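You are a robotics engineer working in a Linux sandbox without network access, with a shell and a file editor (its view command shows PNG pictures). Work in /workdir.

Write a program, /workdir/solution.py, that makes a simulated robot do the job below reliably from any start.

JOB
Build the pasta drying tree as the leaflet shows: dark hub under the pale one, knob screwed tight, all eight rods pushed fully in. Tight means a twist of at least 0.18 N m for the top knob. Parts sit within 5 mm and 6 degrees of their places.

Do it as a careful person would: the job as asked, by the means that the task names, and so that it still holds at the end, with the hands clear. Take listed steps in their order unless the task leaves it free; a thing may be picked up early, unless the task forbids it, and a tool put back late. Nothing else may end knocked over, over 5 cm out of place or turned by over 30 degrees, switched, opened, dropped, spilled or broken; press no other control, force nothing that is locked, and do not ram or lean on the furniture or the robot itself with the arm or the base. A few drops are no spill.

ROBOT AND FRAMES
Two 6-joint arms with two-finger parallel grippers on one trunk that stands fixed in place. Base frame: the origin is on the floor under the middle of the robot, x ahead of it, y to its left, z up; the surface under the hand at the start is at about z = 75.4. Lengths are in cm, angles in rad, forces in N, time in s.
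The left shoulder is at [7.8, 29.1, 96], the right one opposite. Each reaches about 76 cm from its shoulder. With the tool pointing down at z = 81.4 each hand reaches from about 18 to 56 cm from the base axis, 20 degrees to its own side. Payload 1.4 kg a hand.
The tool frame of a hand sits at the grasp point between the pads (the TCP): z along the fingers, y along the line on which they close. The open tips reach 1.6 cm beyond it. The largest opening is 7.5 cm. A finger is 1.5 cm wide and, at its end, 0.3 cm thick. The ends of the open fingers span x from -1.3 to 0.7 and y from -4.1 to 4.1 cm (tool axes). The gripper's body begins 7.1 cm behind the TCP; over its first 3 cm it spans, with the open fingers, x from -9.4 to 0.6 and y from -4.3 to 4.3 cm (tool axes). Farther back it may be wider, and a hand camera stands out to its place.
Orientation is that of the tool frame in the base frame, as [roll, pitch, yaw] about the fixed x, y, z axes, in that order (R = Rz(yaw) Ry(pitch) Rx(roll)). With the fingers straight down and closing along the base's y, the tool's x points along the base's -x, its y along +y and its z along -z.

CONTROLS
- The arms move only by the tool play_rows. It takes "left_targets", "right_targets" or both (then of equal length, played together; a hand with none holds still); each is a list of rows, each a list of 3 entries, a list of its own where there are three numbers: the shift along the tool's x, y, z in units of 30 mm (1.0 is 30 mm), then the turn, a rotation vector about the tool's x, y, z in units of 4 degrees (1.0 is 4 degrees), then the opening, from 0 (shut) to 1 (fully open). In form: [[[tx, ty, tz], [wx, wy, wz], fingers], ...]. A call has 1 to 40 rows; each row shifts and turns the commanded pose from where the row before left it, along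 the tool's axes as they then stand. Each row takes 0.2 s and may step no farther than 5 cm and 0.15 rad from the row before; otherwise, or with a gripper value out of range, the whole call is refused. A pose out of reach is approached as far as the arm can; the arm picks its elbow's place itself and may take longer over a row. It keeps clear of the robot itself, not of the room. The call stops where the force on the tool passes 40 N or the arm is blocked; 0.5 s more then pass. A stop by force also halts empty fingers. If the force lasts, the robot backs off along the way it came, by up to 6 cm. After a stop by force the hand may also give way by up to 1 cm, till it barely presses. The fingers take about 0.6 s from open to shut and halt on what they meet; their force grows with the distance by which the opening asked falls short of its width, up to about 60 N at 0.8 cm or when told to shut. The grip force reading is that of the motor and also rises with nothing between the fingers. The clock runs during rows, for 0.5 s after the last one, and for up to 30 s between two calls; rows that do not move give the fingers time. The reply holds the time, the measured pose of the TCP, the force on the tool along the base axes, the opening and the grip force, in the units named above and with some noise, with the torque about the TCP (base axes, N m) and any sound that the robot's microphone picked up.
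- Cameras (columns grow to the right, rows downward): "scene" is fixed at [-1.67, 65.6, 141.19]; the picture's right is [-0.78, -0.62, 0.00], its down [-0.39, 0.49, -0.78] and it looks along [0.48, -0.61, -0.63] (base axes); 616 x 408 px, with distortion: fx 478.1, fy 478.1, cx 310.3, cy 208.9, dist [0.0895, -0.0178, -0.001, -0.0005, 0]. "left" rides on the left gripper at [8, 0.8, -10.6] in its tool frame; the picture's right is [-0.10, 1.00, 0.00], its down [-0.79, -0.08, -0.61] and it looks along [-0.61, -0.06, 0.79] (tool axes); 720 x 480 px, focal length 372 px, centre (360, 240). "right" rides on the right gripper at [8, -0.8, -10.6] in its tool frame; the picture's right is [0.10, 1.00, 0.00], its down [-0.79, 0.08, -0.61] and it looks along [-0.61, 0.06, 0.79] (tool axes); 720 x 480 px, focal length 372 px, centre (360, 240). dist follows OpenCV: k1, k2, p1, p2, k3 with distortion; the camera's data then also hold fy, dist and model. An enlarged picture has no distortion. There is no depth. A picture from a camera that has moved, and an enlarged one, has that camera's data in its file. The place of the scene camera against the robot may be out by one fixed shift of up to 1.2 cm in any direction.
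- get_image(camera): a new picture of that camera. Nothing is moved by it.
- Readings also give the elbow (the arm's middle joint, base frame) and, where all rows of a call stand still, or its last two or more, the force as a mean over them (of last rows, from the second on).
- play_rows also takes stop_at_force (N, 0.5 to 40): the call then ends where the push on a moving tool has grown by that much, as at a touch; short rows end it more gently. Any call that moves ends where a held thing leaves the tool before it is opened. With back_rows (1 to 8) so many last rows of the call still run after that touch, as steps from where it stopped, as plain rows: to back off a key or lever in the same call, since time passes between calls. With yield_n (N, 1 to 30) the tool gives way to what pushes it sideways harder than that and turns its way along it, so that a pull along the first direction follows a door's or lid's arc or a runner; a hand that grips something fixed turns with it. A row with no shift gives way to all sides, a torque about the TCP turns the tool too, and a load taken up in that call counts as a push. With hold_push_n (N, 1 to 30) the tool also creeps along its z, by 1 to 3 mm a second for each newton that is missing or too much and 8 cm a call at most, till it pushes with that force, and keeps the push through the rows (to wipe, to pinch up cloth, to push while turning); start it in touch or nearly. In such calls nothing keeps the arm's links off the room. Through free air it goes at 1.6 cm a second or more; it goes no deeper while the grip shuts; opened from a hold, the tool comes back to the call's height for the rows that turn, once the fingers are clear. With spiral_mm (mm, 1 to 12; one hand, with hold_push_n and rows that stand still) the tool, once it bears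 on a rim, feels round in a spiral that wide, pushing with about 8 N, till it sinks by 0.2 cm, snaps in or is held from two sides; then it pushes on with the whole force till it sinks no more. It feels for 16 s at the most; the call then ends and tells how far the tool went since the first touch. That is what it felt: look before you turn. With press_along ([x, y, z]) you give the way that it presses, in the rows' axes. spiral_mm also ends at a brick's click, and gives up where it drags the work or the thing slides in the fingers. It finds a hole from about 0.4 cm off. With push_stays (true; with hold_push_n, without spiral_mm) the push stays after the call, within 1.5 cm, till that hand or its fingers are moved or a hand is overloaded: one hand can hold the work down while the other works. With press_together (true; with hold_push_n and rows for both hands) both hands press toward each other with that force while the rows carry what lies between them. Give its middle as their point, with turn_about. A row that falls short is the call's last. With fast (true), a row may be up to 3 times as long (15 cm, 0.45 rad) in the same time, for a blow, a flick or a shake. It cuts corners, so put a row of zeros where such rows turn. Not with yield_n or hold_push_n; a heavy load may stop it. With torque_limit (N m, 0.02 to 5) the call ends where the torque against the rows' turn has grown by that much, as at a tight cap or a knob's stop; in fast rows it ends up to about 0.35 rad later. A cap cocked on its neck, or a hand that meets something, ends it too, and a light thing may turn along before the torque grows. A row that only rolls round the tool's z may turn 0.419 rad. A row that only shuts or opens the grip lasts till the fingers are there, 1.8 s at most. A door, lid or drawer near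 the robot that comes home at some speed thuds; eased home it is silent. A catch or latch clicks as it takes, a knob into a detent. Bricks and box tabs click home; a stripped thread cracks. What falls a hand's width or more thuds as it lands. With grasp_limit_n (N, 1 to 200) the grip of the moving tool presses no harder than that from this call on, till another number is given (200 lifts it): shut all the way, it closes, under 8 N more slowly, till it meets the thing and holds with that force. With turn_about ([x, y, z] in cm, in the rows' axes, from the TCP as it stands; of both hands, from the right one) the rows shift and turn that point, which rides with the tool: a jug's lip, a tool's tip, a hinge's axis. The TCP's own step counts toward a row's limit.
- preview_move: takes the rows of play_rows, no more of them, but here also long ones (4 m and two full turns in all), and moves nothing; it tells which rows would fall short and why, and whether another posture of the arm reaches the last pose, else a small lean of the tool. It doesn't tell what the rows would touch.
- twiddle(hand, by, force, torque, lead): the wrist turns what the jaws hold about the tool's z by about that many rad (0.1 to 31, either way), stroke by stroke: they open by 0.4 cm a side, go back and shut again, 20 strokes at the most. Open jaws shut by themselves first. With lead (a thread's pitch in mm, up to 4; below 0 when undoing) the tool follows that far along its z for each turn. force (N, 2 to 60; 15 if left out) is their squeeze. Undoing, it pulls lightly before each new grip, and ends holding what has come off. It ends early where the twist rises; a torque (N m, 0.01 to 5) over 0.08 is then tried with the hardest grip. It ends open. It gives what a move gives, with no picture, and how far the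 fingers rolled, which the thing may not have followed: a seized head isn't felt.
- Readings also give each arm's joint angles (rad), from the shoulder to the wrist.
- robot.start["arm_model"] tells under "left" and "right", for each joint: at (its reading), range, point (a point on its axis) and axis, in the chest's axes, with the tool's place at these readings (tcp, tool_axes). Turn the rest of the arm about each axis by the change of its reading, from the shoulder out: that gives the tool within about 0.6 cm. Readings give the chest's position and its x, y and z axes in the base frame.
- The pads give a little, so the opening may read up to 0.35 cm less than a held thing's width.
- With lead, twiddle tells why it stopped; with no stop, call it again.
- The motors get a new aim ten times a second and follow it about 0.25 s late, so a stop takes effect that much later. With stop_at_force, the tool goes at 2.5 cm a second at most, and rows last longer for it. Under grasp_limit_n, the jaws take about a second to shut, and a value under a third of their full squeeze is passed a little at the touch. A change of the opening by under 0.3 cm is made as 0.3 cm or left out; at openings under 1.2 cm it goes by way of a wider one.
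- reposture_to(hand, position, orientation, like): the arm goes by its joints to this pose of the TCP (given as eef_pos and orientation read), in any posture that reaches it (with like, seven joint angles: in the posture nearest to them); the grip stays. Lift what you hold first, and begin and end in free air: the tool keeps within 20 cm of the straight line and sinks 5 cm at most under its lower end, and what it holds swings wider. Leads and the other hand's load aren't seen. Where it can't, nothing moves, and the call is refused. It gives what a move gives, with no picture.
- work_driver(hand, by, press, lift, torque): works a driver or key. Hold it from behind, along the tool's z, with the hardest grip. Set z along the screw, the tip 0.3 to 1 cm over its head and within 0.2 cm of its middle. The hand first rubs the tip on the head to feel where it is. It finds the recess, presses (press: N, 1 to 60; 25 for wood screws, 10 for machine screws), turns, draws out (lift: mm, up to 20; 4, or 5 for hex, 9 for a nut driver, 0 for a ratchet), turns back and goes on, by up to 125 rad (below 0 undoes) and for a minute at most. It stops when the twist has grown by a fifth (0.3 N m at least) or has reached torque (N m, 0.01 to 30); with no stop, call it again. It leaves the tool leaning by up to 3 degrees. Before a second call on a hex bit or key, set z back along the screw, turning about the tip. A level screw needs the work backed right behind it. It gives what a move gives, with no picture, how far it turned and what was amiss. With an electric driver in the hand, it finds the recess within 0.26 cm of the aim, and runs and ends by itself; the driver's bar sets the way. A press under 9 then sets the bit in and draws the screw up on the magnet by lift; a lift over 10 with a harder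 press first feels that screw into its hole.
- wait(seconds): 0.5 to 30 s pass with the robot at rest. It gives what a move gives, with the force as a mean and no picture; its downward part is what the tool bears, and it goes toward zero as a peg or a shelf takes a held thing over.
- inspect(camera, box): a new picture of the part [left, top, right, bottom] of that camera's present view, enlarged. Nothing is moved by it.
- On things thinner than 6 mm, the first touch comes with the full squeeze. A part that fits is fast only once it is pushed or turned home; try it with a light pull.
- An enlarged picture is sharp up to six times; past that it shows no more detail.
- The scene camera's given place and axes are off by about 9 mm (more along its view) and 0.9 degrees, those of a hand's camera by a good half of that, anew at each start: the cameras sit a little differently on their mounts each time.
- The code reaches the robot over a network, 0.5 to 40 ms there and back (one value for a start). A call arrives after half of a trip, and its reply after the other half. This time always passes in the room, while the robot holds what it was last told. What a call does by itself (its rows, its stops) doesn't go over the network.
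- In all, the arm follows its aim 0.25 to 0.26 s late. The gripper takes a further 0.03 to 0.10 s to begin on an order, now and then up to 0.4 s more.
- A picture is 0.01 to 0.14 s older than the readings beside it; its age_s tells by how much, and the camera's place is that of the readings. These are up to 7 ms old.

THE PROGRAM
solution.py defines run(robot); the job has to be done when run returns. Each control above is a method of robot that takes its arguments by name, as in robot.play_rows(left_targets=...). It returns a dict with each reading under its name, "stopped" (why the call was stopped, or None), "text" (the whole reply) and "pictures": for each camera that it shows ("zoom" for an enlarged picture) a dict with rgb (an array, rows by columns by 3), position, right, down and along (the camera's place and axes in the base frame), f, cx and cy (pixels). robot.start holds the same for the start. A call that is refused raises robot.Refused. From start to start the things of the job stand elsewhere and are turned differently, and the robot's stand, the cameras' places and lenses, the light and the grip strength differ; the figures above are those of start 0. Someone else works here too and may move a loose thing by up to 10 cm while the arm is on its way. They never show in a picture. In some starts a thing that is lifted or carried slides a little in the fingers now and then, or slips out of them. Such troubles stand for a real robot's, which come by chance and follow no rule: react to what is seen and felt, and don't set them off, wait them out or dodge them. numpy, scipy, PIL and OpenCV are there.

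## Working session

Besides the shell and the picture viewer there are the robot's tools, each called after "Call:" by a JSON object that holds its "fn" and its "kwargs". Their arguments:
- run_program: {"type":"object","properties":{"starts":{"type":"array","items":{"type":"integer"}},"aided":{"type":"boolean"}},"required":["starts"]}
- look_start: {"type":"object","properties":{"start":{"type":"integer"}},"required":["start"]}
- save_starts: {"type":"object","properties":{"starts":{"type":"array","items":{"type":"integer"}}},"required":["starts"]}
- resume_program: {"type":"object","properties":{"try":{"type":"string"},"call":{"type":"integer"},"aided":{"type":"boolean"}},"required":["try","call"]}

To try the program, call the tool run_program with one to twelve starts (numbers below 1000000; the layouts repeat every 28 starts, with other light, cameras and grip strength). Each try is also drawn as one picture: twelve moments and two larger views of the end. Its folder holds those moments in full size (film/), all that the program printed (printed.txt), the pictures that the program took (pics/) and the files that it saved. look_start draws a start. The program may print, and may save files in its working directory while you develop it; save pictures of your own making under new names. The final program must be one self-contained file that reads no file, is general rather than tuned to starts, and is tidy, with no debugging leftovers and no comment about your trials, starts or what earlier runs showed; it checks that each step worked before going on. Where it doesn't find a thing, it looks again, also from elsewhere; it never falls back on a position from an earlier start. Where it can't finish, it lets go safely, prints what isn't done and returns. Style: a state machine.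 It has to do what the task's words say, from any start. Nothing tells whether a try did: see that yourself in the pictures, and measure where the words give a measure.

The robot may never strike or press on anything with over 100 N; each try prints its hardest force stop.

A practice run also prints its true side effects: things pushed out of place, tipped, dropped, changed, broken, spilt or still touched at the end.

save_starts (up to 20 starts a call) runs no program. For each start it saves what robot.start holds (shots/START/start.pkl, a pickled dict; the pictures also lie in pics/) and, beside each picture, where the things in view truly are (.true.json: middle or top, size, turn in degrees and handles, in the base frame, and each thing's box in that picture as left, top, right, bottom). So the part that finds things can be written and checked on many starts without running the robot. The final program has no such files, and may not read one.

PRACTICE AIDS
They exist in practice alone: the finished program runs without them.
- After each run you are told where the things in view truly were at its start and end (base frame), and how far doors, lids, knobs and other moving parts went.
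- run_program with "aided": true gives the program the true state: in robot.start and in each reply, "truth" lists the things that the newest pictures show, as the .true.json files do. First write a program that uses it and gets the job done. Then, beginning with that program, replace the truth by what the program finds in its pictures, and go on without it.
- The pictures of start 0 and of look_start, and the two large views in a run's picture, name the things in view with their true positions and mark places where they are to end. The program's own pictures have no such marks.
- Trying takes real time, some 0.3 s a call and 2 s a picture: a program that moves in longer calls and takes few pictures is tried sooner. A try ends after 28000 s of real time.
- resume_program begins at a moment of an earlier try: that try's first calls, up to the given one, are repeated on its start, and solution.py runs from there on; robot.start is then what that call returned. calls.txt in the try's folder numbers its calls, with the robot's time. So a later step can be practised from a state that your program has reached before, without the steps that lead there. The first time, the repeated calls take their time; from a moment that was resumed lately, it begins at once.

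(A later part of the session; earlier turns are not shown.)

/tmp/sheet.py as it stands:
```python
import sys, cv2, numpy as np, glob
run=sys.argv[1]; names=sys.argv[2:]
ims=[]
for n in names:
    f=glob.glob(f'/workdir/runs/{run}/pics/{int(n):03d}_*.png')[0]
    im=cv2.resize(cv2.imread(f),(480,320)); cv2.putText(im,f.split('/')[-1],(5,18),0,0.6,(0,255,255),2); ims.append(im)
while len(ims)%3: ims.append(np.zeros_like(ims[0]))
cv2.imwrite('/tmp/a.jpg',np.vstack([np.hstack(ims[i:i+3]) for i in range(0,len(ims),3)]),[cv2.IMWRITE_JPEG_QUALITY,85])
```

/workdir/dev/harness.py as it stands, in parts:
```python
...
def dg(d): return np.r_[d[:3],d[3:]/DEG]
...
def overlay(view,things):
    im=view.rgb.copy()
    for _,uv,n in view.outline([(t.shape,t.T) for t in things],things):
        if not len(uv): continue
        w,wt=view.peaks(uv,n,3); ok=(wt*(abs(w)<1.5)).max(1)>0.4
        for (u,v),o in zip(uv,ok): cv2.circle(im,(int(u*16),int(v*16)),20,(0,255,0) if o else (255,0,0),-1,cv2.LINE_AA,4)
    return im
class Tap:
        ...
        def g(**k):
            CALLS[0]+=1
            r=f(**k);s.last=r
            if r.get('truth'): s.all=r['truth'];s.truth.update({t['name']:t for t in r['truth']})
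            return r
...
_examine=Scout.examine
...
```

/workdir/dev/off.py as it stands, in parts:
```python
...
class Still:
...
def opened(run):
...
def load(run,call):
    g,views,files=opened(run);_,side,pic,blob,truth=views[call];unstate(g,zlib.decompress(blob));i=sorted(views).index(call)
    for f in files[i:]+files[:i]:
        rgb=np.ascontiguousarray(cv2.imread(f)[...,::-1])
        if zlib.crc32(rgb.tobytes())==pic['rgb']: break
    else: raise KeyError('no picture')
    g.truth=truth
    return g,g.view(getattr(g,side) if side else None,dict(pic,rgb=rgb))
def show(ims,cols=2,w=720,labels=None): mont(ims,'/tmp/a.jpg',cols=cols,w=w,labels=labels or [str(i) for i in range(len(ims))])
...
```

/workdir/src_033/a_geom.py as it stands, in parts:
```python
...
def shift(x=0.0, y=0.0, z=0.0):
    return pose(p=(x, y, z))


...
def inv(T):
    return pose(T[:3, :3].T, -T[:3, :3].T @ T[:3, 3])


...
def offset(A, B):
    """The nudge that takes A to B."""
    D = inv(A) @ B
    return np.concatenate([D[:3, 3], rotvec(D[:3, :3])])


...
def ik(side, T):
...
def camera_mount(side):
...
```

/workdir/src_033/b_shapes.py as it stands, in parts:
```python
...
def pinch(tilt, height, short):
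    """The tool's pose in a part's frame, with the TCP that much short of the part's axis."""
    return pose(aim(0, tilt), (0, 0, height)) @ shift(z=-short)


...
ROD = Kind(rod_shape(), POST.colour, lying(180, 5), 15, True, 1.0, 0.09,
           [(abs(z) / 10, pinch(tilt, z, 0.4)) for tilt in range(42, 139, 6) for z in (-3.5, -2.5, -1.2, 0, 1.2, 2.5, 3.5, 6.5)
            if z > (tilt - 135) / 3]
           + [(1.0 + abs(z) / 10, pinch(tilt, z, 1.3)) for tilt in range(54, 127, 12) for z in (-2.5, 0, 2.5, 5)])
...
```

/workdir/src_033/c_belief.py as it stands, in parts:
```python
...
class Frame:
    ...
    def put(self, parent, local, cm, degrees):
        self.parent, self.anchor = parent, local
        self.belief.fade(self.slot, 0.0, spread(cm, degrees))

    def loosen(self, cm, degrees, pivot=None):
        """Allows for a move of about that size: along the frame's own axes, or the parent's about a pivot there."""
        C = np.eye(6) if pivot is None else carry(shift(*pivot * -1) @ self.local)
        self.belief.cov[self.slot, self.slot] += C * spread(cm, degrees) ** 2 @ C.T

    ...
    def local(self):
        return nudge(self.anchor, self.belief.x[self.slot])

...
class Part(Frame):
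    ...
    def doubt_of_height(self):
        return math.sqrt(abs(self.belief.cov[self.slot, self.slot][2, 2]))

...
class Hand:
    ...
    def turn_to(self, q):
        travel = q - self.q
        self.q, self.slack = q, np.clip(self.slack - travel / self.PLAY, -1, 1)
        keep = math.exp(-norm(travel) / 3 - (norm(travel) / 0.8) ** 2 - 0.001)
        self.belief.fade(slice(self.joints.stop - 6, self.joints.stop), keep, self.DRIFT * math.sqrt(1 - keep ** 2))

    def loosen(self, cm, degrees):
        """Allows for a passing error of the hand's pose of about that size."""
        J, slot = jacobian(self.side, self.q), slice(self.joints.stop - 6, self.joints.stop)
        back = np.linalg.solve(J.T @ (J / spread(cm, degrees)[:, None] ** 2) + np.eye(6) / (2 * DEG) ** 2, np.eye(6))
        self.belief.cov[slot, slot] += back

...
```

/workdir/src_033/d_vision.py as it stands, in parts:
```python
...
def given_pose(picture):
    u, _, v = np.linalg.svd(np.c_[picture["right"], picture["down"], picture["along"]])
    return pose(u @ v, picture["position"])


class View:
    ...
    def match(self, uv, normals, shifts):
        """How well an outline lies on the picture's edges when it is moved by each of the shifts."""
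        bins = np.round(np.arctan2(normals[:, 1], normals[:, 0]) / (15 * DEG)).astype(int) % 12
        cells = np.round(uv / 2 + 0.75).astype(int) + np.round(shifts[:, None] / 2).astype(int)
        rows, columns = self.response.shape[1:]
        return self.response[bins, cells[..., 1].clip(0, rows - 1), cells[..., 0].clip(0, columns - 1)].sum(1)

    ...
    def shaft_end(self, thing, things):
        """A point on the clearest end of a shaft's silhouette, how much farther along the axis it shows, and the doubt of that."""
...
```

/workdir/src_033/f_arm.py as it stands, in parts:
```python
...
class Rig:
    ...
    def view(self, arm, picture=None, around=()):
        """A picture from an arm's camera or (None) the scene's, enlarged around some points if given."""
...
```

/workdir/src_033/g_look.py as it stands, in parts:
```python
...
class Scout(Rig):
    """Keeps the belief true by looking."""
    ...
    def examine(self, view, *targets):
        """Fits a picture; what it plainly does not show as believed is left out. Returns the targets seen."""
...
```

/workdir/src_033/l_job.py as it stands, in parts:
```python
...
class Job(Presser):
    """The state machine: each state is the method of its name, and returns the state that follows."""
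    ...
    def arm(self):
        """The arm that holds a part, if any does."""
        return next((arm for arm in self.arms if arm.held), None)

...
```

```bash
cd /workdir && cat src/c_belief.py; sed -n 195,245p src/b_shapes.py; ls runs/033_start167/pics | grep png | tail -110 | tr '\n' ' '
```

```text
# ---------------------------------------------------------------- what is believed about where things are


class Belief:
    """One Gaussian over the errors of both arms' readings and of every thing's pose."""

    def __init__(self):
        self.x, self.cov, self.rng = np.zeros(0), np.zeros((0, 0)), np.random.default_rng(1)

    def enrol(self, sigmas):
        slot = slice(len(self.x), len(self.x) + len(sigmas))
        self.x = np.r_[self.x, np.zeros(len(sigmas))]
        self.cov = block_diag(self.cov, np.diag(np.square(sigmas)))
        return slot

    def fade(self, slot, keep, sigmas):
        """Keeps that share of what is known about the slot and adds fresh doubt."""
        self.x[slot] *= keep
        self.cov[slot] *= keep
        self.cov[:, slot] *= keep
        self.cov[slot, slot] += np.diag(np.square(sigmas))

    def variance(self, slope):
        return slope @ self.cov @ slope

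    def learn(self, slope, miss, sigma):
        """Takes in one measurement, which is `miss` more than was believed."""
        gain = self.cov @ slope / (self.variance(slope) + sigma ** 2)
        self.x, self.cov = self.x + gain * miss, self.cov - np.outer(gain, self.cov @ slope)


class Frame:
    """An uncertain pose that rides on its parent frame."""

    def __init__(self, belief, name, shape=None):
        self.belief, self.name, self.shape = belief, name, shape
        self.slot = belief.enrol(np.zeros(6))
        self.parent = self.anchor = None

    def put(self, parent, local, cm, degrees):
        self.parent, self.anchor = parent, local
        self.belief.fade(self.slot, 0.0, spread(cm, degrees))

    def loosen(self, cm, degrees, pivot=None):
        """Allows for a move of about that size: along the frame's own axes, or the parent's about a pivot there."""
        C = np.eye(6) if pivot is None else carry(shift(*pivot * -1) @ self.local)
        self.belief.cov[self.slot, self.slot] += C * spread(cm, degrees) ** 2 @ C.T

    @property
    def known(self):
        return self.anchor is not None and (self.parent is None or self.parent.known)

    @property
    def local(self):
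        return nudge(self.anchor, self.belief.x[self.slot])

    @property
    def T(self):
        return self.local if self.parent is None else self.parent.T @ self.local

    def slope(self):
        """The frame's nudge for a change of each of the belief's numbers."""
        J = np.zeros((6, len(self.belief.x))) if self.parent is None else carry(self.local) @ self.parent.slope()
        J[:, self.slot] += np.eye(6)
        return J


class Part(Frame):
    """A part, and its place (seat) on another part (host), which it enters by `depth` against its own z axis.

    `hemmed` counts how often the fingers had no room to take it; they then open less wide.
    """

    def __init__(self, belief, name, kind):
        super().__init__(belief, name, kind.shape)
        self.kind, self.fitted, self.last, self.hemmed = kind, False, None, 0
        self.host, self.seat, self.depth = None, None, 0.0

    def assign(self, host, seat, depth):
        self.host, self.seat, self.depth = host, seat, depth

    def lose(self):
        """Forgets where the part is, but not where it was last."""
        self.last = self.T if self.known else self.last
        self.anchor, self.fitted = None, False

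    @property
    def begun(self):
        return self.known and self.parent is self.host

    @property
    def home(self):
        return self.host.T @ self.seat

    @property
    def height(self):
        """How far the part is out of its seat."""
        return offset(self.home, self.T)[2]

    @property
    def place(self):
        """The part's middle in its parent's frame."""
        return apply(self.local, self.kind.middle)

    @property
    def tip(self):
        return apply(self.T, self.kind.tip)

    def doubt(self):
        """How unsure the tip's place against the host is, as a step in the sideways direction that is known least."""
        J = carry(shift(*self.kind.tip)) @ (self.slope() - carry(inv(self.host.T) @ self.T) @ self.host.slope())
        values, vectors = np.linalg.eigh(J[:2] @ self.belief.cov @ J[:2].T)
        return self.T[:3, :2] @ vectors[:, 1] * math.sqrt(abs(values[1]))

    def doubt_of_height(self):
        return math.sqrt(abs(self.belief.cov[self.slot, self.slot][2, 2]))

    def hand_over(self, parent, cm, degrees):
        """Lets the part ride on another frame from where it is now."""
        self.put(parent, inv(parent.T) @ self.T, cm, degrees * self.kind.turns)

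    def rename_axes(self, spin):
        """Turns the frame by one of the part's symmetries."""
        C, self.anchor = carry(spin), self.local @ spin
        self.belief.x[self.slot] = 0
        self.belief.cov[self.slot] = C @ self.belief.cov[self.slot]
        self.belief.cov[:, self.slot] = self.belief.cov[:, self.slot] @ C.T


class Hand:
    """The true pose of a hand: the joints' readings, corrected for their errors as the cameras show them."""

    MIDDLE = np.array([0.0, 0.6, 1.5, 0.6, 1.57, 0.0])
    DRIFT = np.array([0.2, 0.25, 0.3, 0.35, 0.35, 0.35]) * DEG
    PLAY = 0.2 * DEG
    known = True
    KILOGRAMS = np.array([[1.0], [0.8], [0.4], [0.7]]) * (np.arange(6) < np.array([[2], [3], [5], [6]]))

    def __init__(self, belief, side, q):
        self.belief, self.side, self.q = belief, side, q
        self.gap, self.slack = OPENING, np.zeros(6)
        zeros, gains = np.array([1.5, 2.5, 3, 3, 3, 4]) * DEG, np.full(6, 0.006)
        sag, play = np.array([0, 0.08, 0.12, 0.4, 0.4, 0.4]) * DEG, np.array([0.15, 0.05, 0.05, 0.05, 0.1, 0.1]) * DEG
        self.joints = belief.enrol(np.r_[zeros, gains, sag, play, self.DRIFT])
        self.ends = belief.enrol(np.r_[spread(0.4, 0.3), spread(0.15, 0.4)])
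        self.foot = shift(6.0, -30.0 * SIDE[side], 96.0)

    def turn_to(self, q):
        travel = q - self.q
        self.q, self.slack = q, np.clip(self.slack - travel / self.PLAY, -1, 1)
        keep = math.exp(-norm(travel) / 3 - (norm(travel) / 0.8) ** 2 - 0.001)
        self.belief.fade(slice(self.joints.stop - 6, self.joints.stop), keep, self.DRIFT * math.sqrt(1 - keep ** 2))

    def loosen(self, cm, degrees):
        """Allows for a passing error of the hand's pose of about that size."""
        J, slot = jacobian(self.side, self.q), slice(self.joints.stop - 6, self.joints.stop)
        back = np.linalg.solve(J.T @ (J / spread(cm, degrees)[:, None] ** 2) + np.eye(6) / (2 * DEG) ** 2, np.eye(6))
        self.belief.cov[slot, slot] += back

    def error_terms(self, q):
        """For each joint: its zero, its gain, the weight that it bears, its play and its drift."""
        T, points, axes = chain(self.side, q)
        arms = np.array([points[2], points[3], points[4], apply(T, (-4.4, 0, -9))])[:, None] - points
        load = 0.098 * (self.KILOGRAMS * (arms[..., 0] * axes[:, 1] - arms[..., 1] * axes[:, 0])).sum(0)
        return np.array([np.ones(6), q - self.MIDDLE, load, self.slack, np.ones(6)])

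    def true_angles(self, q):
        return q + (self.error_terms(q) * self.belief.x[self.joints].reshape(5, 6)).sum(0)

    def end_errors(self):
        """How the arm's foot and its tool are off."""
        ends = self.belief.x[self.ends]
        return nudge(self.foot, ends[:6]) @ inv(self.foot), nudge(np.eye(4), ends[6:])

    def at(self, q):
        foot, tool = self.end_errors()
        return foot @ fk(self.side, self.true_angles(q)) @ tool

    def posture(self, T, room=0.0):
        """The readings at which the hand truly is at T, if it gets there with that much leeway."""
        foot, tool = self.end_errors()
        q = wanted = ik(self.side, inv(foot) @ T @ inv(tool))
        if wanted is None or leeway(wanted) < room - 0.15:
            return None
        for _ in range(2):
            q = q + wanted - self.true_angles(q)
        return q if leeway(q) >= room else None

    @property
    def T(self):
        return self.at(self.q)

    @property
    def shape(self):
        return hand_shape(round(self.gap, 1))

    def slope(self):
        J = np.zeros((6, len(self.belief.x)))
        true = self.true_angles(self.q)
        J[:, self.joints] = np.tile(jacobian(self.side, true), 5) * self.error_terms(self.q).ravel()
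        J[:, self.ends] = np.hstack([carry(inv(self.foot) @ fk(self.side, true)), np.eye(6)])
        return J




def rod_shape():
    shape = Shape()
    shape.tube(0.13 - ROD_HALF, ROD_HALF - 0.13, 0.5, 0.5, (False, False))
    shape.shaft = [(s * (ROD_HALF - 0.05), s) for s in (-1, 1)], 0.5 * RING
    shape.depth_doubts = 0.08, 0.03
    return shape


def upright(period, step):
    return [rz(a * DEG) for a in range(0, period, step)]


def lying(period, step):
    return [R @ ry(90 * DEG) for R in upright(period, step)]


def pinch(tilt, height, short):
    """The tool's pose in a part's frame, with the TCP that much short of the part's axis."""
    return pose(aim(0, tilt), (0, 0, height)) @ shift(z=-short)


class Kind:
    """A sort of part: how it looks and lies, its symmetries, and the (cost, tool pose) pairs by which it is held."""

    def __init__(self, shape, colour, rests, step, reversible, width, newtons, grips):
        self.shape, self.colour, self.rests = shape, colour, rests
        self.width, self.weight, self.grips = width, newtons, grips
        self.spins = np.array([pose(R @ flip) for flip in [np.eye(3), DOWN][:1 + reversible] for R in upright(360, step)])
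        self.turns = np.array([1, 1, step == 90])
        self.middle, self.tip = (shape.corners.min(0) + shape.corners.max(0)) / 2, shape.corners[:, 2].min() * UP


PEDESTAL = pedestal_shape()
BASE = Kind(base_shape(), None, upright(90, 15), 90, False, 4.8, 17.0, [])
POST = Kind(post_shape(), (0.0, 0.56, 0.02), lying(360, 4), 90, False, 1.8, 0.55,
            [(abs(tilt - 78) / 40 + abs(z - 14) / 10, pinch(tilt, z, 0.0)) for tilt in range(-116, 117, 8) if abs(tilt) > 55
             for z in (10, 12, 14, 16, 18)])
DARK_HUB, PALE_HUB = [Kind(hub_shape(twist * DEG), colour, upright(90, 10) + lying(180, 15), 90, True, 2 * HUB_HALF, 0.45,
                           [(0.0, pinch(tilt, 0.3, 0.8)) for tilt in range(-90, 91, 3)])
                      for twist, colour in ((0, (-0.55, 0.41, -0.07)), (45, POST.colour))]
KNOB = Kind(knob_shape(), DARK_HUB.colour, [np.eye(3), DOWN] + lying(360, 30), 15, False, 2 * KNOB_HALF, 0.15,
            [(0.0, pinch(tilt, 0, 0.6)) for tilt in range(-180, 180, 6)]
            + [(1.0, pinch(tilt, -0.6, 1.1)) for tilt in range(126, 148, 3)]
            + [(2.5, pose(rx(side * DEG)) @ pinch(0, 0, 0.6)) for side in (-90, 90)])
ROD = Kind(rod_shape(), POST.colour, lying(180, 5), 15, True, 1.0, 0.09,
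           [(abs(z) / 10, pinch(tilt, z, 0.4)) for tilt in range(42, 139, 6) for z in (-3.5, -2.5, -1.2, 0, 1.2, 2.5, 3.5, 6.5)
            if z > (tilt - 135) / 3]
           + [(1.0 + abs(z) / 10, pinch(tilt, z, 1.3)) for tilt in range(54, 127, 12) for z in (-2.5, 0, 2.5, 5)])

365_left.png 394_left.png 422_left.png 433_left.png 436_zoom.png 439_right.png 443_right.png 445_right.png 447_zoom.png 451_right.png 452_zoom.png 453_zoom.png 464_left.png 467_left.png 492_zoom.png 494_zoom.png 497_right.png 501_right.png 503_right.png 506_zoom.png 508_right.png 509_zoom.png 510_zoom.png 512_zoom.png 514_right.png 515_zoom.png 516_zoom.png 524_left.png 528_left.png 554_zoom.png 557_left.png 561_left.png 563_left.png 565_zoom.png 569_left.png 570_zoom.png 571_zoom.png 581_right.png 584_right.png 609_zoom.png 612_left.png 616_left.png 618_left.png 620_zoom.png 623_left.png 624_zoom.png 634_right.png 637_right.png 661_zoom.png 665_left.png 669_left.png 671_left.png 673_zoom.png 676_left.png 677_zoom.png 685_right.png 688_right.png 713_zoom.png 716_right.png 720_right.png 722_right.png 724_zoom.png 727_right.png 728_zoom.png 729_zoom.png 731_zoom.png 733_right.png 734_zoom.png 735_zoom.png 746_left.png 749_left.png 773_zoom.png 775_zoom.png 778_left.png 783_left.png 784_left.png 790_zoom.png 791_zoom.png 792_left.png 793_left.png 798_zoom.png 799_zoom.png 800_left.png 801_left.png 806_zoom.png 807_zoom.png 809_left.png 810_left.png 818_left.png 822_left.png 824_left.png 826_zoom.png 828_left.png 829_zoom.png 838_right.png 841_right.png 869_zoom.png 872_right.png 876_right.png 878_right.png 880_zoom.png 882_right.png 883_zoom.png 885_zoom.png 887_zoom.png 890_right.png 891_zoom.png 899_left.png 902_left.png 926_zoom.png 
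```

```bash
cd /workdir && python3 /tmp/sheet.py 033_start167 778 783 784 792 800 809 818 822 824
```

```text
(no output)
```

View /tmp/a.jpg

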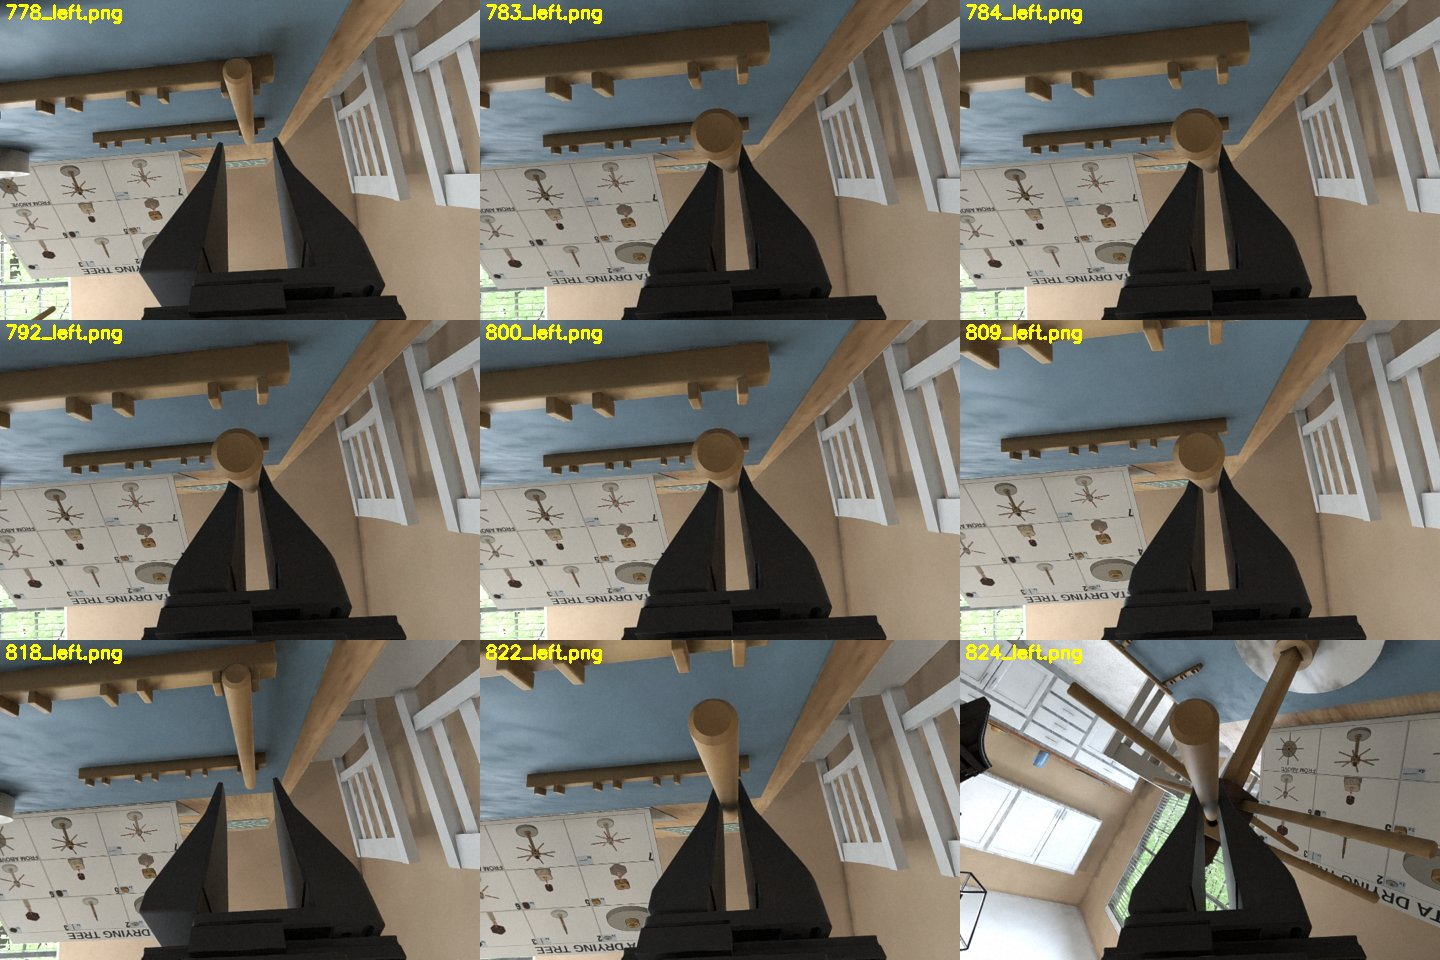

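```bash
cd /workdir && sed -n 1,110p src/b_shapes.py; cat dev/lib.py; cat dev/t35.py; cat dev/rods.py; ls runs/033_start183/pics | head -8; ls shots | head -3
```

```text
# ---------------------------------------------------------------- the shapes of things

EDGE_STEP = 0.04
BOARD_Z, BOARD_THICK, BOARD_HALF = 76.6, 1.2, (16.0, 38.0)
COLLAR_TOP, SOCKET_DEPTH = 4.7, 3.5
SHOULDER, SPIGOT_TOP, STUD_TOP = 21.5, 27.1, 28.5
HUB_HALF, HUB_THICK, HOLE_DEPTH = 2.8, 2.8, 1.8
ROD_HALF, KNOB_HALF = 8.0, 1.6
LEAFLET_LEAN = 24 * DEG
RING = np.array([rz(k * 18 * DEG)[:2, 0] for k in range(20)])
STAND = shift(10.0, -32.0)
NOTCHES = [pose(ry(90 * DEG), (-6.0, s * (21.5 + 4.2 * k), 1.5)) for s in (1, -1) for k in range(4)]
RACK_PLACES = [pose(ry(90 * DEG), (x, s * (21.5 + 2.1 * k), 1.5)) for x in (-6.0, -4.4) for s in (1, -1) for k in range(7)]


def square(half, half_y=None):
    return np.array([[1, 1], [-1, 1], [-1, -1], [1, -1]]) * (half, half_y or half)


def level(outline, z):
    return np.c_[outline, np.full(len(outline), z)]


def box(x0, x1, y0, y1, z0, z1):
    return np.array(list(itertools.product((x0, x1), (y0, y1), (z0, z1))), float)


class Shape:
    """A rigid thing: its sharp edges, its round flanks, the solids that hide them and its bulk.

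    A slender thing also has a shaft: its bare ends (height, outward direction) and points round its girth.
    The depth doubts say by what share its size in a picture may mislead: seen from afar, and in the camera's own hand.
    """

    def __init__(self):
        self.points, self.tangents, self.corners = np.zeros((3, 0, 3))
        self.counts = np.zeros(0, int)
        self.tubes, self.solids, self.blocks, self.shaft = [], [], [], None
        self.depth_doubts = 0.003, 0.003

    def add(self, points, tangents):
        self.points = np.vstack([self.points, points])
        self.tangents = np.vstack([self.tangents, tangents])
        self.counts = np.r_[self.counts, np.arange(len(points)) - len(points) // 2]

    def line(self, a, b):
        length = norm(b - a)
        trim = min(0.12, 0.3 * length)
        s = np.arange(trim, length - trim, EDGE_STEP)[:, None]
        self.add(a + s * unit(b - a), np.tile(unit(b - a), (len(s), 1)))

    def loop(self, corners):
        for a, b in zip(corners, np.roll(corners, -1, 0)):
            self.line(a, b)

    def circle(self, T, radius):
        a = np.arange(0, 2 * math.pi, EDGE_STEP / radius)
        ring = np.c_[np.cos(a), np.sin(a), 0 * a]
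        self.add(apply(T, radius * ring), cross(UP, ring) @ T[:3, :3].T)

    def solid(self, corners):
        self.corners = np.vstack([self.corners, corners])
        middle = corners.mean(0)
        planes = np.unique(ConvexHull(corners).equations.round(6), axis=0)
        self.solids.append((middle, norm(corners - middle).max(), planes))

    def block(self, middle, half_x, half_y, half_z, radius=0.0):
        self.blocks.append((shift(*middle), (half_x - radius, half_y - radius, half_z, radius)))

    def prism(self, outline, z0, z1, ends=(True, True), radius=0.0):
        low, high = level(outline, z0), level(outline, z1)
        for a, b in zip(low, high):
            self.line(a, b)
        for ring in itertools.compress((low, high), ends):
            self.loop(ring)
        self.solid(np.vstack([low, high]))
        self.block((*outline.mean(0), (z0 + z1) / 2), *np.ptp(outline, axis=0) / 2, (z1 - z0) / 2, radius)

    def tube(self, z0, z1, r0, r1, ends=(True, True)):
        self.tubes.append((z0, z1, r0, r1))
        self.solid(np.vstack([level(r0 * RING, z0), level(r1 * RING, z1)]))
        self.block((0, 0, (z0 + z1) / 2), r0, r0, (z1 - z0) / 2, r0)
        for z, r in itertools.compress(((z0, r0), (z1, r1)), ends):
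            self.circle(shift(z=z), r)

    def balls(self):
        """Balls (x, y, z, radius) that fill the bulk."""
        balls = []
        for T, (x, y, z, radius) in self.blocks:
            halves = np.array([x + radius, y + radius, z])
            r = halves.min()
            rows = [np.linspace(r - h, h - r, 1 + math.ceil(1.5 * (h - r) / r)) for h in halves]
            balls.append(level(apply(T, list(itertools.product(*rows))), r))
        return np.vstack(balls)

    def edges(self, eye, angle):
        """Edge samples about `angle` apart as seen from `eye`: points and tangents."""
        rays = self.points - eye
        seen = norm(cross(self.tangents, rays)) / np.square(rays).sum(1)
        every = 2 ** np.round(np.log2(np.clip(angle / (EDGE_STEP * seen + 1e-9), 1, 512))).astype(int)
        keep = self.counts % every == 0
        out = [(self.points[keep], self.tangents[keep])]
        reach, bearing = math.hypot(eye[0], eye[1]), math.atan2(eye[1], eye[0])
        for z0, z1, r0, r1 in self.tubes:
            c = (r0 + (r1 - r0) * (eye[2] - z0) / (z1 - z0)) / max(reach, 1e-6)
            for sign in (-1, 1) if abs(c) < 0.95 else ():
                a = bearing + sign * math.acos(c)
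                low, high = [np.array([r * math.cos(a), r * math.sin(a), z]) for z, r in ((z0, r0), (z1, r1))]
                n = round(math.acos(min(1.0, unit(low - eye) @ unit(high - eye))) / angle)
import pickle,json,sys,glob,time,os
os.environ.setdefault('OMP_NUM_THREADS','1');os.environ.setdefault('OPENBLAS_NUM_THREADS','1')
sys.path.insert(0,'/workdir/dev')
for _f in sorted(glob.glob('/workdir/src/[a-w]_*.py')): exec(compile(open(_f).read(),_f,'exec'),globals())
from mont import mont
np.set_printoptions(precision=2,suppress=True,linewidth=200)
def overlay(fit,scale=1):
    view=fit.view
    im=cv2.resize(view.rgb,None,fx=scale,fy=scale,interpolation=cv2.INTER_CUBIC).copy()
    for _,uv,n in fit.outlines(fit.things):
        if not len(uv): continue
        w,wt=view.peaks(uv,n,3); ok=(wt*(abs(w)<1.5)).max(1)>0.4
        for (u,v),o in zip(uv,ok): cv2.circle(im,(int(((u+.5)*scale-.5)*16),int(((v+.5)*scale-.5)*16)),20,(0,255,0) if o else (255,0,0),-1,cv2.LINE_AA,4)
    return im
def dg(d): return np.r_[d[:3],d[3:]/DEG]
# replay a confirm: t35.py RUN call part [x y]
from off import *
import sys
def sightings(self, view, part, area=WHOLE_TABLE, verbose=True):
    part.anchor, tried, out = None, [], []
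    others, room = self.things, self.clutter(part)
    middle = apply(self.board.T, (np.mean(area[:2]), np.mean(area[2:]), 0))
    coarse = view if area is WHOLE_TABLE else view.shrunk(13 * norm(middle - view.T[:3, 3]))
    cs=self.candidates(coarse, part, area);print(len(cs),'candidates')
    for T in cs:
        place = apply(T, part.kind.middle)
        near = [R for p, R in tried if norm(place - p) < 2]
        if len(tried) > 19: break
        if len(near) > 11 or sum(R[2] @ T[2, :3] > 0.9 for R in near) > 3: continue
        self.set_down(part, T)
        c0=room.clearance(placed(part.T, part.shape.balls))
        if c0 < -1.0: print('clash',place,T[:3,2],c0);continue
        tried.append((place, T[:3, :3]))
        rough, fit = Fit(self.belief, coarse, [part], others), Fit(self.belief, view, [part], others)
        rough.refine((4, 2.5, 1.5)); fit.refine((2, 1.2, 1))
        balls = placed(part.T, part.shape.balls)
        like=self.likeness(view, part, balls[:, :3]).mean()
        merit = fit.found.get(part, 0) / (fit.sought.get(part, 0) + 7) - 0.005 * fit.cost+ 0.3 * min(like - 0.3, 0)
        print(place,T[:3,2],'->',part.T[:3,3],part.T[:3,2],f'merit {merit:.2f} {fit.found.get(part,0):.0f}/{fit.sought.get(part,0)} cost {fit.cost:.1f} like {like:.2f} clear {room.clearance(balls):.2f}')
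        out.append((merit,overlay(view,[part])))
        fit.undo()
    part.anchor=None
    return sorted(out,key=lambda o:-o[0])
if __name__=='__main__':
    g,v=load(sys.argv[1],int(sys.argv[2]));p=[p for p in g.parts if p.name==sys.argv[3]][0]
    print([t for t in g.truth if p.name in t['name']])
    x,y,_=p.place if p.known else (float(sys.argv[4]),float(sys.argv[5]),0)
    print('believed',p.known and p.T[:3,3],x,y)
    o=sightings(g,v,p,(x-3,x+3,y-3,y+3))
    show([i for _,i in o[:4]] or [v.rgb],2,720)
"""rods.py RUN: believed against true depth and aim of the rods"""
import sys,glob,re,numpy as np
for d in sorted(glob.glob(f'/workdir/runs/{sys.argv[1]}*')):
    print('###',d[14:]);n=0;line='';rod=None
    for l in open(d+'/printed.txt'):
        m=re.match(r'  #(\d+)',l)
        if m: n=int(m[1])
        m=re.match(r'== \w+ (.*?) call',l)
        if m: rod=m[1]
        if not(rod and 'rod' in rod and l.startswith(('> app','> feed','> sq','> seen'))): continue
        T={k:(np.array(eval(v)),int(y),int(t)) for k,v,y,t in re.findall(r'(\w+)(\[[-\d.,]+\])y(-?\d+)t(\d+)',l.split('T:')[-1])}
        hub=T.get('dark') or T.get('pale');true=''
        if hub and 'rod' in T:
            v=T['rod'][0]-hub[0];a=np.radians(T['rod'][1]);u=np.array([np.cos(a),np.sin(a),0]);u*=np.sign(u@v);w=np.array([-u[1],u[0],0])
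            true=f"<{u@v-9:.2f}"+(f" {w@v:.1f} {v[2]:.1f}" if 'app' in l[:6] else '')+'>'
        if l.startswith('> app'): line+=f" a{'' if 'True' in l else '!'}{l.split()[4][1:4]}{true}"
        if l.startswith('> feed'): line+=f" f{l.split('err[')[1].split()[2]}{true}"
        if l.startswith('> sq'): line+=f" sq{l.split()[3]}{true}"
        if l.startswith('> seen'): print(n,rod,line,'seen',l.split('T:')[0].split()[-1],true);line=''
    if line: print(n,rod,line)
000_left.json
000_left.png
000_right.json
000_right.png
000_scene.json
000_scene.png
006_scene.json
006_scene.png
0
1
10
```

```bash
cd /workdir && cat > dev/t60.py <<'E'
"""big lengthwise corrections of rods in the logs"""
import sys,glob,re,numpy as np
for run in sys.argv[1:]:
  for d in sorted(glob.glob(f'/workdir/runs/{run}*')):
    st='';out=[];n=0
    for l in open(d+'/printed.txt'):
        m=re.match(r'== (\w+)',l)
        if m: st=m[1]
        m=re.match(r'  #(\d+) look (\w+) f(\d+).*\| (.*)',l)
        if m and st=='PRESENT':
            for name,no,v in re.findall(r'(rod \d)(\(NO\))?\[([^\]]*)\]',m[4]):
                v=np.array(v.split(),float);n+=1
                if abs(v[2])>0.8 or no and m[3]=='372': out.append(f"#{m[1]} {m[2]} f{m[3]} {name}{no} dz {v[2]:.1f} ry {v[4]:.0f}")
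    print(d[14:],n,' ; '.join(out))
E
python3 dev/t60.py 026 027 032; sed -n 110,125p src/b_shapes.py
```

```text
026_start100 54 #650 right f1186 rod 3 dz 1.0 ry 0 ; #657 right f924 rod 3 dz -0.8 ry -1
026_start108 0 
026_start111 50 
026_start57 60 #385 right f372 rod 5(NO) dz -0.1 ry -0
026_start59 51 
026_start62 44 
026_start69 50 
026_start71 88 #603 right f960 rod 3 dz 1.2 ry -0 ; #808 right f841 rod 3 dz -1.2 ry 0
026_start76 49 
026_start77 59 
026_start78 63 #485 scene f2200 rod 6 dz -4.4 ry -0 ; #488 right f372 rod 6 dz -4.5 ry 0
026_start95 47 
027_start112 58 
027_start114 46 
027_start116 53 
027_start117 52 
027_start118 60 
027_start119 59 
027_start120 48 
027_start121 51 
027_start122 52 
027_start124 75 #457 right f372 rod 5 dz -2.1 ry -0 ; #458 left f1120 rod 5 dz 1.8 ry -0
027_start126 40 
027_start129 53 
032_start112 17 
032_start124 43 #525 right f717 rod 5 dz -0.8 ry 0
032_start131 16 
032_start135 0 
032_start138 23 
032_start139 10 
032_start141 14 
032_start143 14 
                n = round(math.acos(min(1.0, unit(low - eye) @ unit(high - eye))) / angle)
                p = low + (np.arange(n)[:, None] + 0.5) / max(n, 1) * (high - low)
                out.append((p, np.tile(unit(high - low), (n, 1))))
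        return [np.vstack(column) for column in zip(*out)]

    def hides(self, eye, points, margin):
        hidden = np.zeros(len(points), bool)
        rays = points - eye
        lengths = np.square(rays).sum(1)
        for middle, radius, planes in self.solids:
            t = np.clip(rays @ (middle - eye) / lengths, 0, 1)
            near = np.flatnonzero(norm(eye - middle + t[:, None] * rays) < radius + 0.3)
            if len(near):
                slope = rays[near] @ planes[:, :3].T
                t = (margin - planes[:, :3] @ eye - planes[:, 3]) / np.where(np.abs(slope) < 1e-9, 1e-9, slope)
                enter, leave = np.where(slope < 0, t, 0.0).max(1), np.where(slope >= 0, t, 1.0).min(1)
```

```bash
cd /workdir/dev && cat > t61.py <<'E'
"""offline reconstruction of own-camera checks of a held rod from an unaided run: t61.py RUN side tilt z pics..."""
from off import *
import sys
def pic(run,n):
    f=glob.glob(f'/workdir/runs/{run}/pics/{n}_*.png')[0] if not n.startswith('000') else f'/workdir/runs/{run}/pics/{n}.png'
    d=json.load(open(f[:-4]+'.json'));d['rgb']=np.ascontiguousarray(cv2.imread(f)[...,::-1]);return d
def rig(run):
    s=pickle.load(open('/workdir/shots/15/start.pkl','rb'))
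    s['pictures']={k:pic(run,'000_'+k) for k in ('left','right','scene')}
    r=Still();r.start=s;return Job(r)
def pose_arm(g,arm,p):
    q=ik(arm.side,given_pose(p)@inv(camera_mount(arm.side)));arm.turn_to(q)
if __name__=='__main__':
    run,side,tilt,z=sys.argv[1:5];g=rig(run);arm=getattr(g,side);rod=g.rods[1];arm.gap=0.9;ims=[]
    other=g.other(arm);other.turn_to(other.aside)
    rod.put(arm,inv(pinch(float(tilt),float(z),0.4)),0.15,1.5*rod.kind.turns);arm.held=rod
    for n in sys.argv[5:]:
        p=pic(run,n);pose_arm(g,arm,p);v=g.view(arm,p)
        rod.loosen((0.9,0.03,0.9),(0.5,5,0.5),np.zeros(3));b=rod.local
        s=g.examine(v,rod);print(n,bool(s),dg(offset(b,rod.local)),'tcp in rod',inv(rod.local)[:3,3],'tilt',np.degrees(np.arccos(-rod.local[2,2])),rod.doubt_of_height())
        ims.append(overlay(v,[rod]))
    show(ims)
E
for tz in "90 0" "102 -2.5" "108 -1.2" "108 0"; do echo $tz; python3 t61.py 033_start183 left $tz 569 571 587 590; done
```

```text
90 0
569 True [-0.6   0.01  0.01 -0.19 -0.98  0.  ] tcp in rod [ 0.2  -0.01 -0.01] tilt 89.02451448300761 0.9128416354673742
571 True [-0.52  0.01 -0.01  0.06 10.78  0.04] tcp in rod [ 0.71 -0.02  0.14] tilt 99.79981542163439 1.2812840172202684
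587 True [0.07 0.   0.02 0.25 0.69 0.02] tcp in rod [ 0.63 -0.02  0.13] tilt 100.48591029208897 1.5658716768354917
590 True [ 0.14  0.01  0.11  0.    8.87 -0.06] tcp in rod [ 0.49 -0.03  0.09] tilt 109.36001173369156 1.8059573421899775
102 -2.5
569 True [-0.59  0.08 -0.03 -0.58  4.55  0.01] tcp in rod [ 0.4  -0.06 -2.53] tilt 106.55117362235075 0.9128177705273127
571 True [ 0.13 -0.04  0.01  0.38 -2.5  -0.02] tcp in rod [ 0.16 -0.04 -2.56] tilt 104.04690348373245 1.2761371639784524
587 True [-0.43 -0.03  0.01  0.41 -4.15 -0.01] tcp in rod [ 0.4  -0.02 -2.6 ] tilt 99.89429146931042 1.5587258542622424
590 False [-0.13  0.01 -0.02 -0.14  3.12 -0.02] tcp in rod [ 0.67 -0.03 -2.55] tilt 103.01372203098714 1.7988698481137755
108 -1.2
569 True [-0.14  0.08 -4.46 -0.56  7.81  0.01] tcp in rod [-0.66 -0.11  3.07] tilt 115.80767086752631 1.272685583636246
571 True [ 0.07 -0.06  1.11  0.6   3.72  0.05] tcp in rod [-0.86 -0.03  1.91] tilt 119.53317866169976 1.2100341809973738
587 True [ 0.15 -0.01  0.24  0.27  0.46  0.01] tcp in rod [-1.02 -0.02  1.67] tilt 119.9880388334382 1.4657088580908904
590 True [ 0.25 -0.02 -4.56  0.03 -0.57  0.01] tcp in rod [-1.21  0.    6.24] tilt 119.41405256709699 0.6863002410635184
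108 0
569 True [ 0.12  0.01 -1.17  0.15 12.11  0.  ] tcp in rod [-0.7  -0.    0.91] tilt 120.10903056352146 0.7339388734439405
571 True [ 1.22 -0.01 -4.27  0.08  0.65  0.01] tcp in rod [-1.99  0.01  5.16] tilt 120.76254077884643 0.758331210014993
587 True [-0.81  0.03 -0.38  0.2   0.24  0.05] tcp in rod [-1.2   0.01  5.53] tilt 121.0029503213454 1.125998619510681
590 True [-0.7   0.02 -0.2  -0.01 -1.02  0.05] tcp in rod [-0.39 -0.01  5.74] tilt 119.98553751245016 1.441595965814806
```

View /tmp/a.jpg

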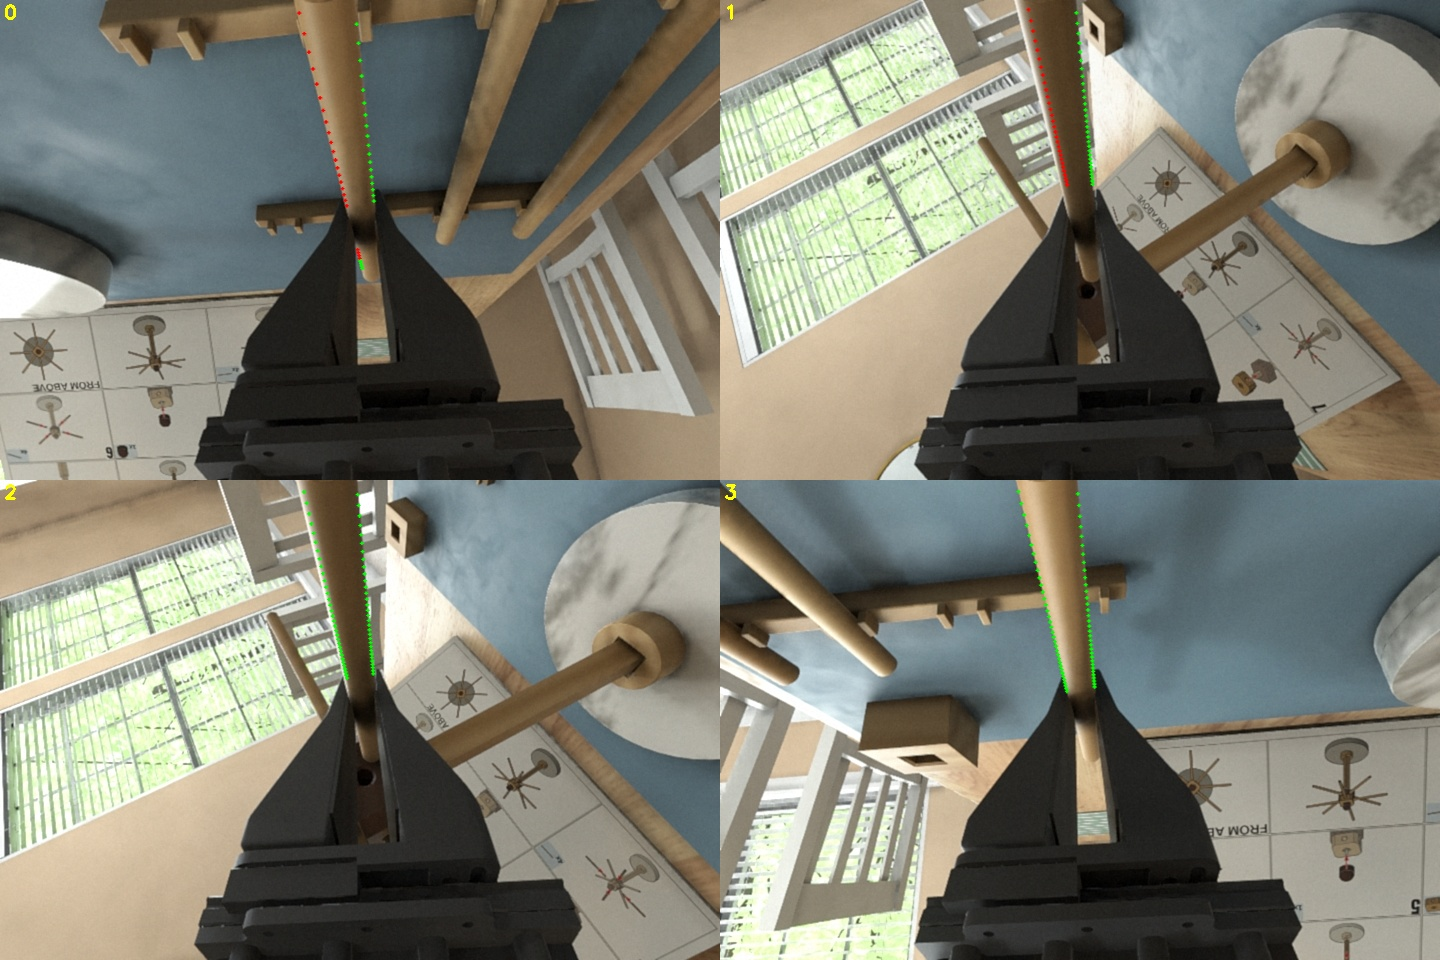

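```bash
cd /workdir/dev && cat ed.py && cat > t62.py <<'E'
"""shaft_end of held rods on all logged PRESENT views, with the belief moved along the axis by some cm: t62.py RUN.."""
from off import *
import sys,re,collections
tally=collections.Counter();bad=[]
for run in sys.argv[1:]:
  for d in sorted(glob.glob(f'/workdir/runs/{run}*')):
    name=os.path.basename(d);st='';calls=[]
    for l in open(d+'/printed.txt'):
        m=re.match(r'== (\w+)',l)
        if m: st=m[1]
        m=re.match(r'  #(\d+) look (\w+) f(\d+).*\| (.*)',l)
        if m and st=='PRESENT' and 'rod' in m[4]: calls.append(int(m[1]))
    for c in calls:
        try: g,v=load(name,c)
        except KeyError: continue
        arm=g.arm
        if not arm or arm.held.kind is not ROD: continue
        rod=arm.held;pl=Scout.place_lengthwise;Scout.place_lengthwise=lambda *a:None
        seen=rod in _examine(g,v,rod,*([rod.host] if v.frame is not arm else []));Scout.place_lengthwise=pl
        if not seen: continue
        kind='own' if v.frame is arm else 'scene' if v.frame is g.tripod else 'helper'
        L=rod.local
        for s in (0,-1.3,1.3,-3,3):
            rod.put(arm,L@shift(z=s),0,0);f=v.shaft_end(rod,g.things)
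            res='none' if f is None else 'good' if abs(f[1]+s)<0.6+f[2] else 'BAD' if abs(f[1]+s)>1.5 else 'off'
            tally[kind,s,res]+=1
            if res=='BAD' and abs(s)<2: bad.append(f'{name} {c} {kind} s{s} -> {f[1]+s:.1f}')
    opened.cache_clear()
for kind in('own','helper','scene'):
    print(kind,' | '.join(f"s{s}: "+' '.join(f"{r} {tally[kind,s,r]}" for r in('good','none','off','BAD')) for s in (0,-1.3,1.3,-3,3)))
print('\n'.join(bad))
E
cd /workdir/dev && (time python3 t62.py 027_start11 026_start78 > /tmp/b1.txt 2>&1) 2>&1 | grep real & cd /workdir/dev && (time python3 t62.py 027_start12 > /tmp/b2.txt 2>&1) 2>&1 | grep real; wait; cat /tmp/b1.txt /tmp/b2.txt
```

```text
def sub(f,a,b):
    f=f if '/' in f else __import__('glob').glob(f'/workdir/src/{f}_*.py')[0]
    s=open(f).read();assert a in s,(f,a);open(f,'w').write(s.replace(a,b,1))
def between(f,a,b,new):
    """replaces from the start of a up to (not including) b"""
    f=f if '/' in f else __import__('glob').glob(f'/workdir/src/{f}_*.py')[0]
    s=open(f).read();i=s.index(a);j=s.index(b,i+1) if b else len(s);open(f,'w').write(s[:i]+new+s[j:])
real	0m0.659s
real	0m0.689s
Traceback (most recent call last):
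  File "/workdir/dev/t62.py", line 19, in <module>
    seen=rod in _examine(g,v,rod,*([rod.host] if v.frame is not arm else []));Scout.place_lengthwise=pl
                ^^^^^^^^
NameError: name '_examine' is not defined. Did you mean: 'examine'?
Traceback (most recent call last):
  File "/workdir/dev/t62.py", line 19, in <module>
    seen=rod in _examine(g,v,rod,*([rod.host] if v.frame is not arm else []));Scout.place_lengthwise=pl
                ^^^^^^^^
NameError: name '_examine' is not defined. Did you mean: 'examine'?
```

```bash
cd /workdir/dev && sed -i 's/_examine(g,v,/g.examine(v,/' t62.py && (time python3 t62.py 027_start11 026_start78 > /tmp/b1.txt 2>&1) 2>&1 | grep real & cd /workdir/dev && sleep 1 && (time python3 t62.py 027_start12 > /tmp/b2.txt 2>&1) 2>&1 | grep real; wait; cat /tmp/b1.txt /tmp/b2.txt
```

```text
real	4m44.943s
real	6m11.155s
own s0: good 115 none 77 off 4 BAD 0 | s-1.3: good 68 none 109 off 8 BAD 11 | s1.3: good 67 none 116 off 9 BAD 4 | s-3: good 34 none 117 off 9 BAD 36 | s3: good 44 none 145 off 6 BAD 1
helper s0: good 101 none 52 off 1 BAD 0 | s-1.3: good 100 none 53 off 1 BAD 0 | s1.3: good 101 none 52 off 1 BAD 0 | s-3: good 92 none 55 off 2 BAD 5 | s3: good 99 none 53 off 1 BAD 1
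scene s0: good 17 none 7 off 0 BAD 0 | s-1.3: good 15 none 8 off 1 BAD 0 | s1.3: good 18 none 6 off 0 BAD 0 | s-3: good 15 none 7 off 0 BAD 2 | s3: good 17 none 6 off 1 BAD 0
027_start112 629 own s-1.3 -> -5.8
027_start114 477 own s-1.3 -> -5.8
027_start114 583 own s-1.3 -> -5.8
027_start116 537 own s-1.3 -> -5.8
027_start116 539 own s-1.3 -> -1.6
027_start116 752 own s-1.3 -> -5.8
027_start116 754 own s1.3 -> 5.8
027_start118 477 own s-1.3 -> -1.7
027_start118 483 own s-1.3 -> -1.7
027_start118 638 own s-1.3 -> -4.7
027_start119 428 own s-1.3 -> -1.8
027_start119 434 own s-1.3 -> -1.8
026_start78 488 own s1.3 -> 4.0
026_start78 495 own s1.3 -> -3.2
026_start78 586 own s1.3 -> 5.8
own s0: good 105 none 58 off 6 BAD 1 | s-1.3: good 60 none 89 off 12 BAD 9 | s1.3: good 54 none 91 off 20 BAD 5 | s-3: good 45 none 90 off 7 BAD 28 | s3: good 43 none 114 off 9 BAD 4
helper s0: good 82 none 38 off 1 BAD 1 | s-1.3: good 79 none 41 off 1 BAD 1 | s1.3: good 80 none 39 off 2 BAD 1 | s-3: good 74 none 40 off 0 BAD 8 | s3: good 81 none 40 off 0 BAD 1
scene s0: good 12 none 9 off 0 BAD 0 | s-1.3: good 11 none 10 off 0 BAD 0 | s1.3: good 10 none 11 off 0 BAD 0 | s-3: good 9 none 12 off 0 BAD 0 | s3: good 10 none 11 off 0 BAD 0
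027_start120 697 own s-1.3 -> -5.8
027_start120 748 own s-1.3 -> -5.8
027_start120 750 own s1.3 -> 5.8
027_start122 728 own s1.3 -> 1.7
027_start124 441 own s-1.3 -> -1.8
027_start124 447 own s-1.3 -> -1.9
027_start124 451 own s1.3 -> -2.2
027_start124 457 own s0 -> -2.1
027_start124 457 own s-1.3 -> -2.2
027_start124 458 helper s0 -> 1.8
027_start124 458 helper s-1.3 -> 1.8
027_start124 458 helper s1.3 -> 1.8
027_start124 461 own s-1.3 -> -1.8
027_start124 669 own s-1.3 -> -4.7
027_start124 722 own s-1.3 -> -5.8
027_start126 666 own s-1.3 -> -5.8
027_start126 721 own s1.3 -> 5.8
027_start126 726 own s1.3 -> 5.8
```

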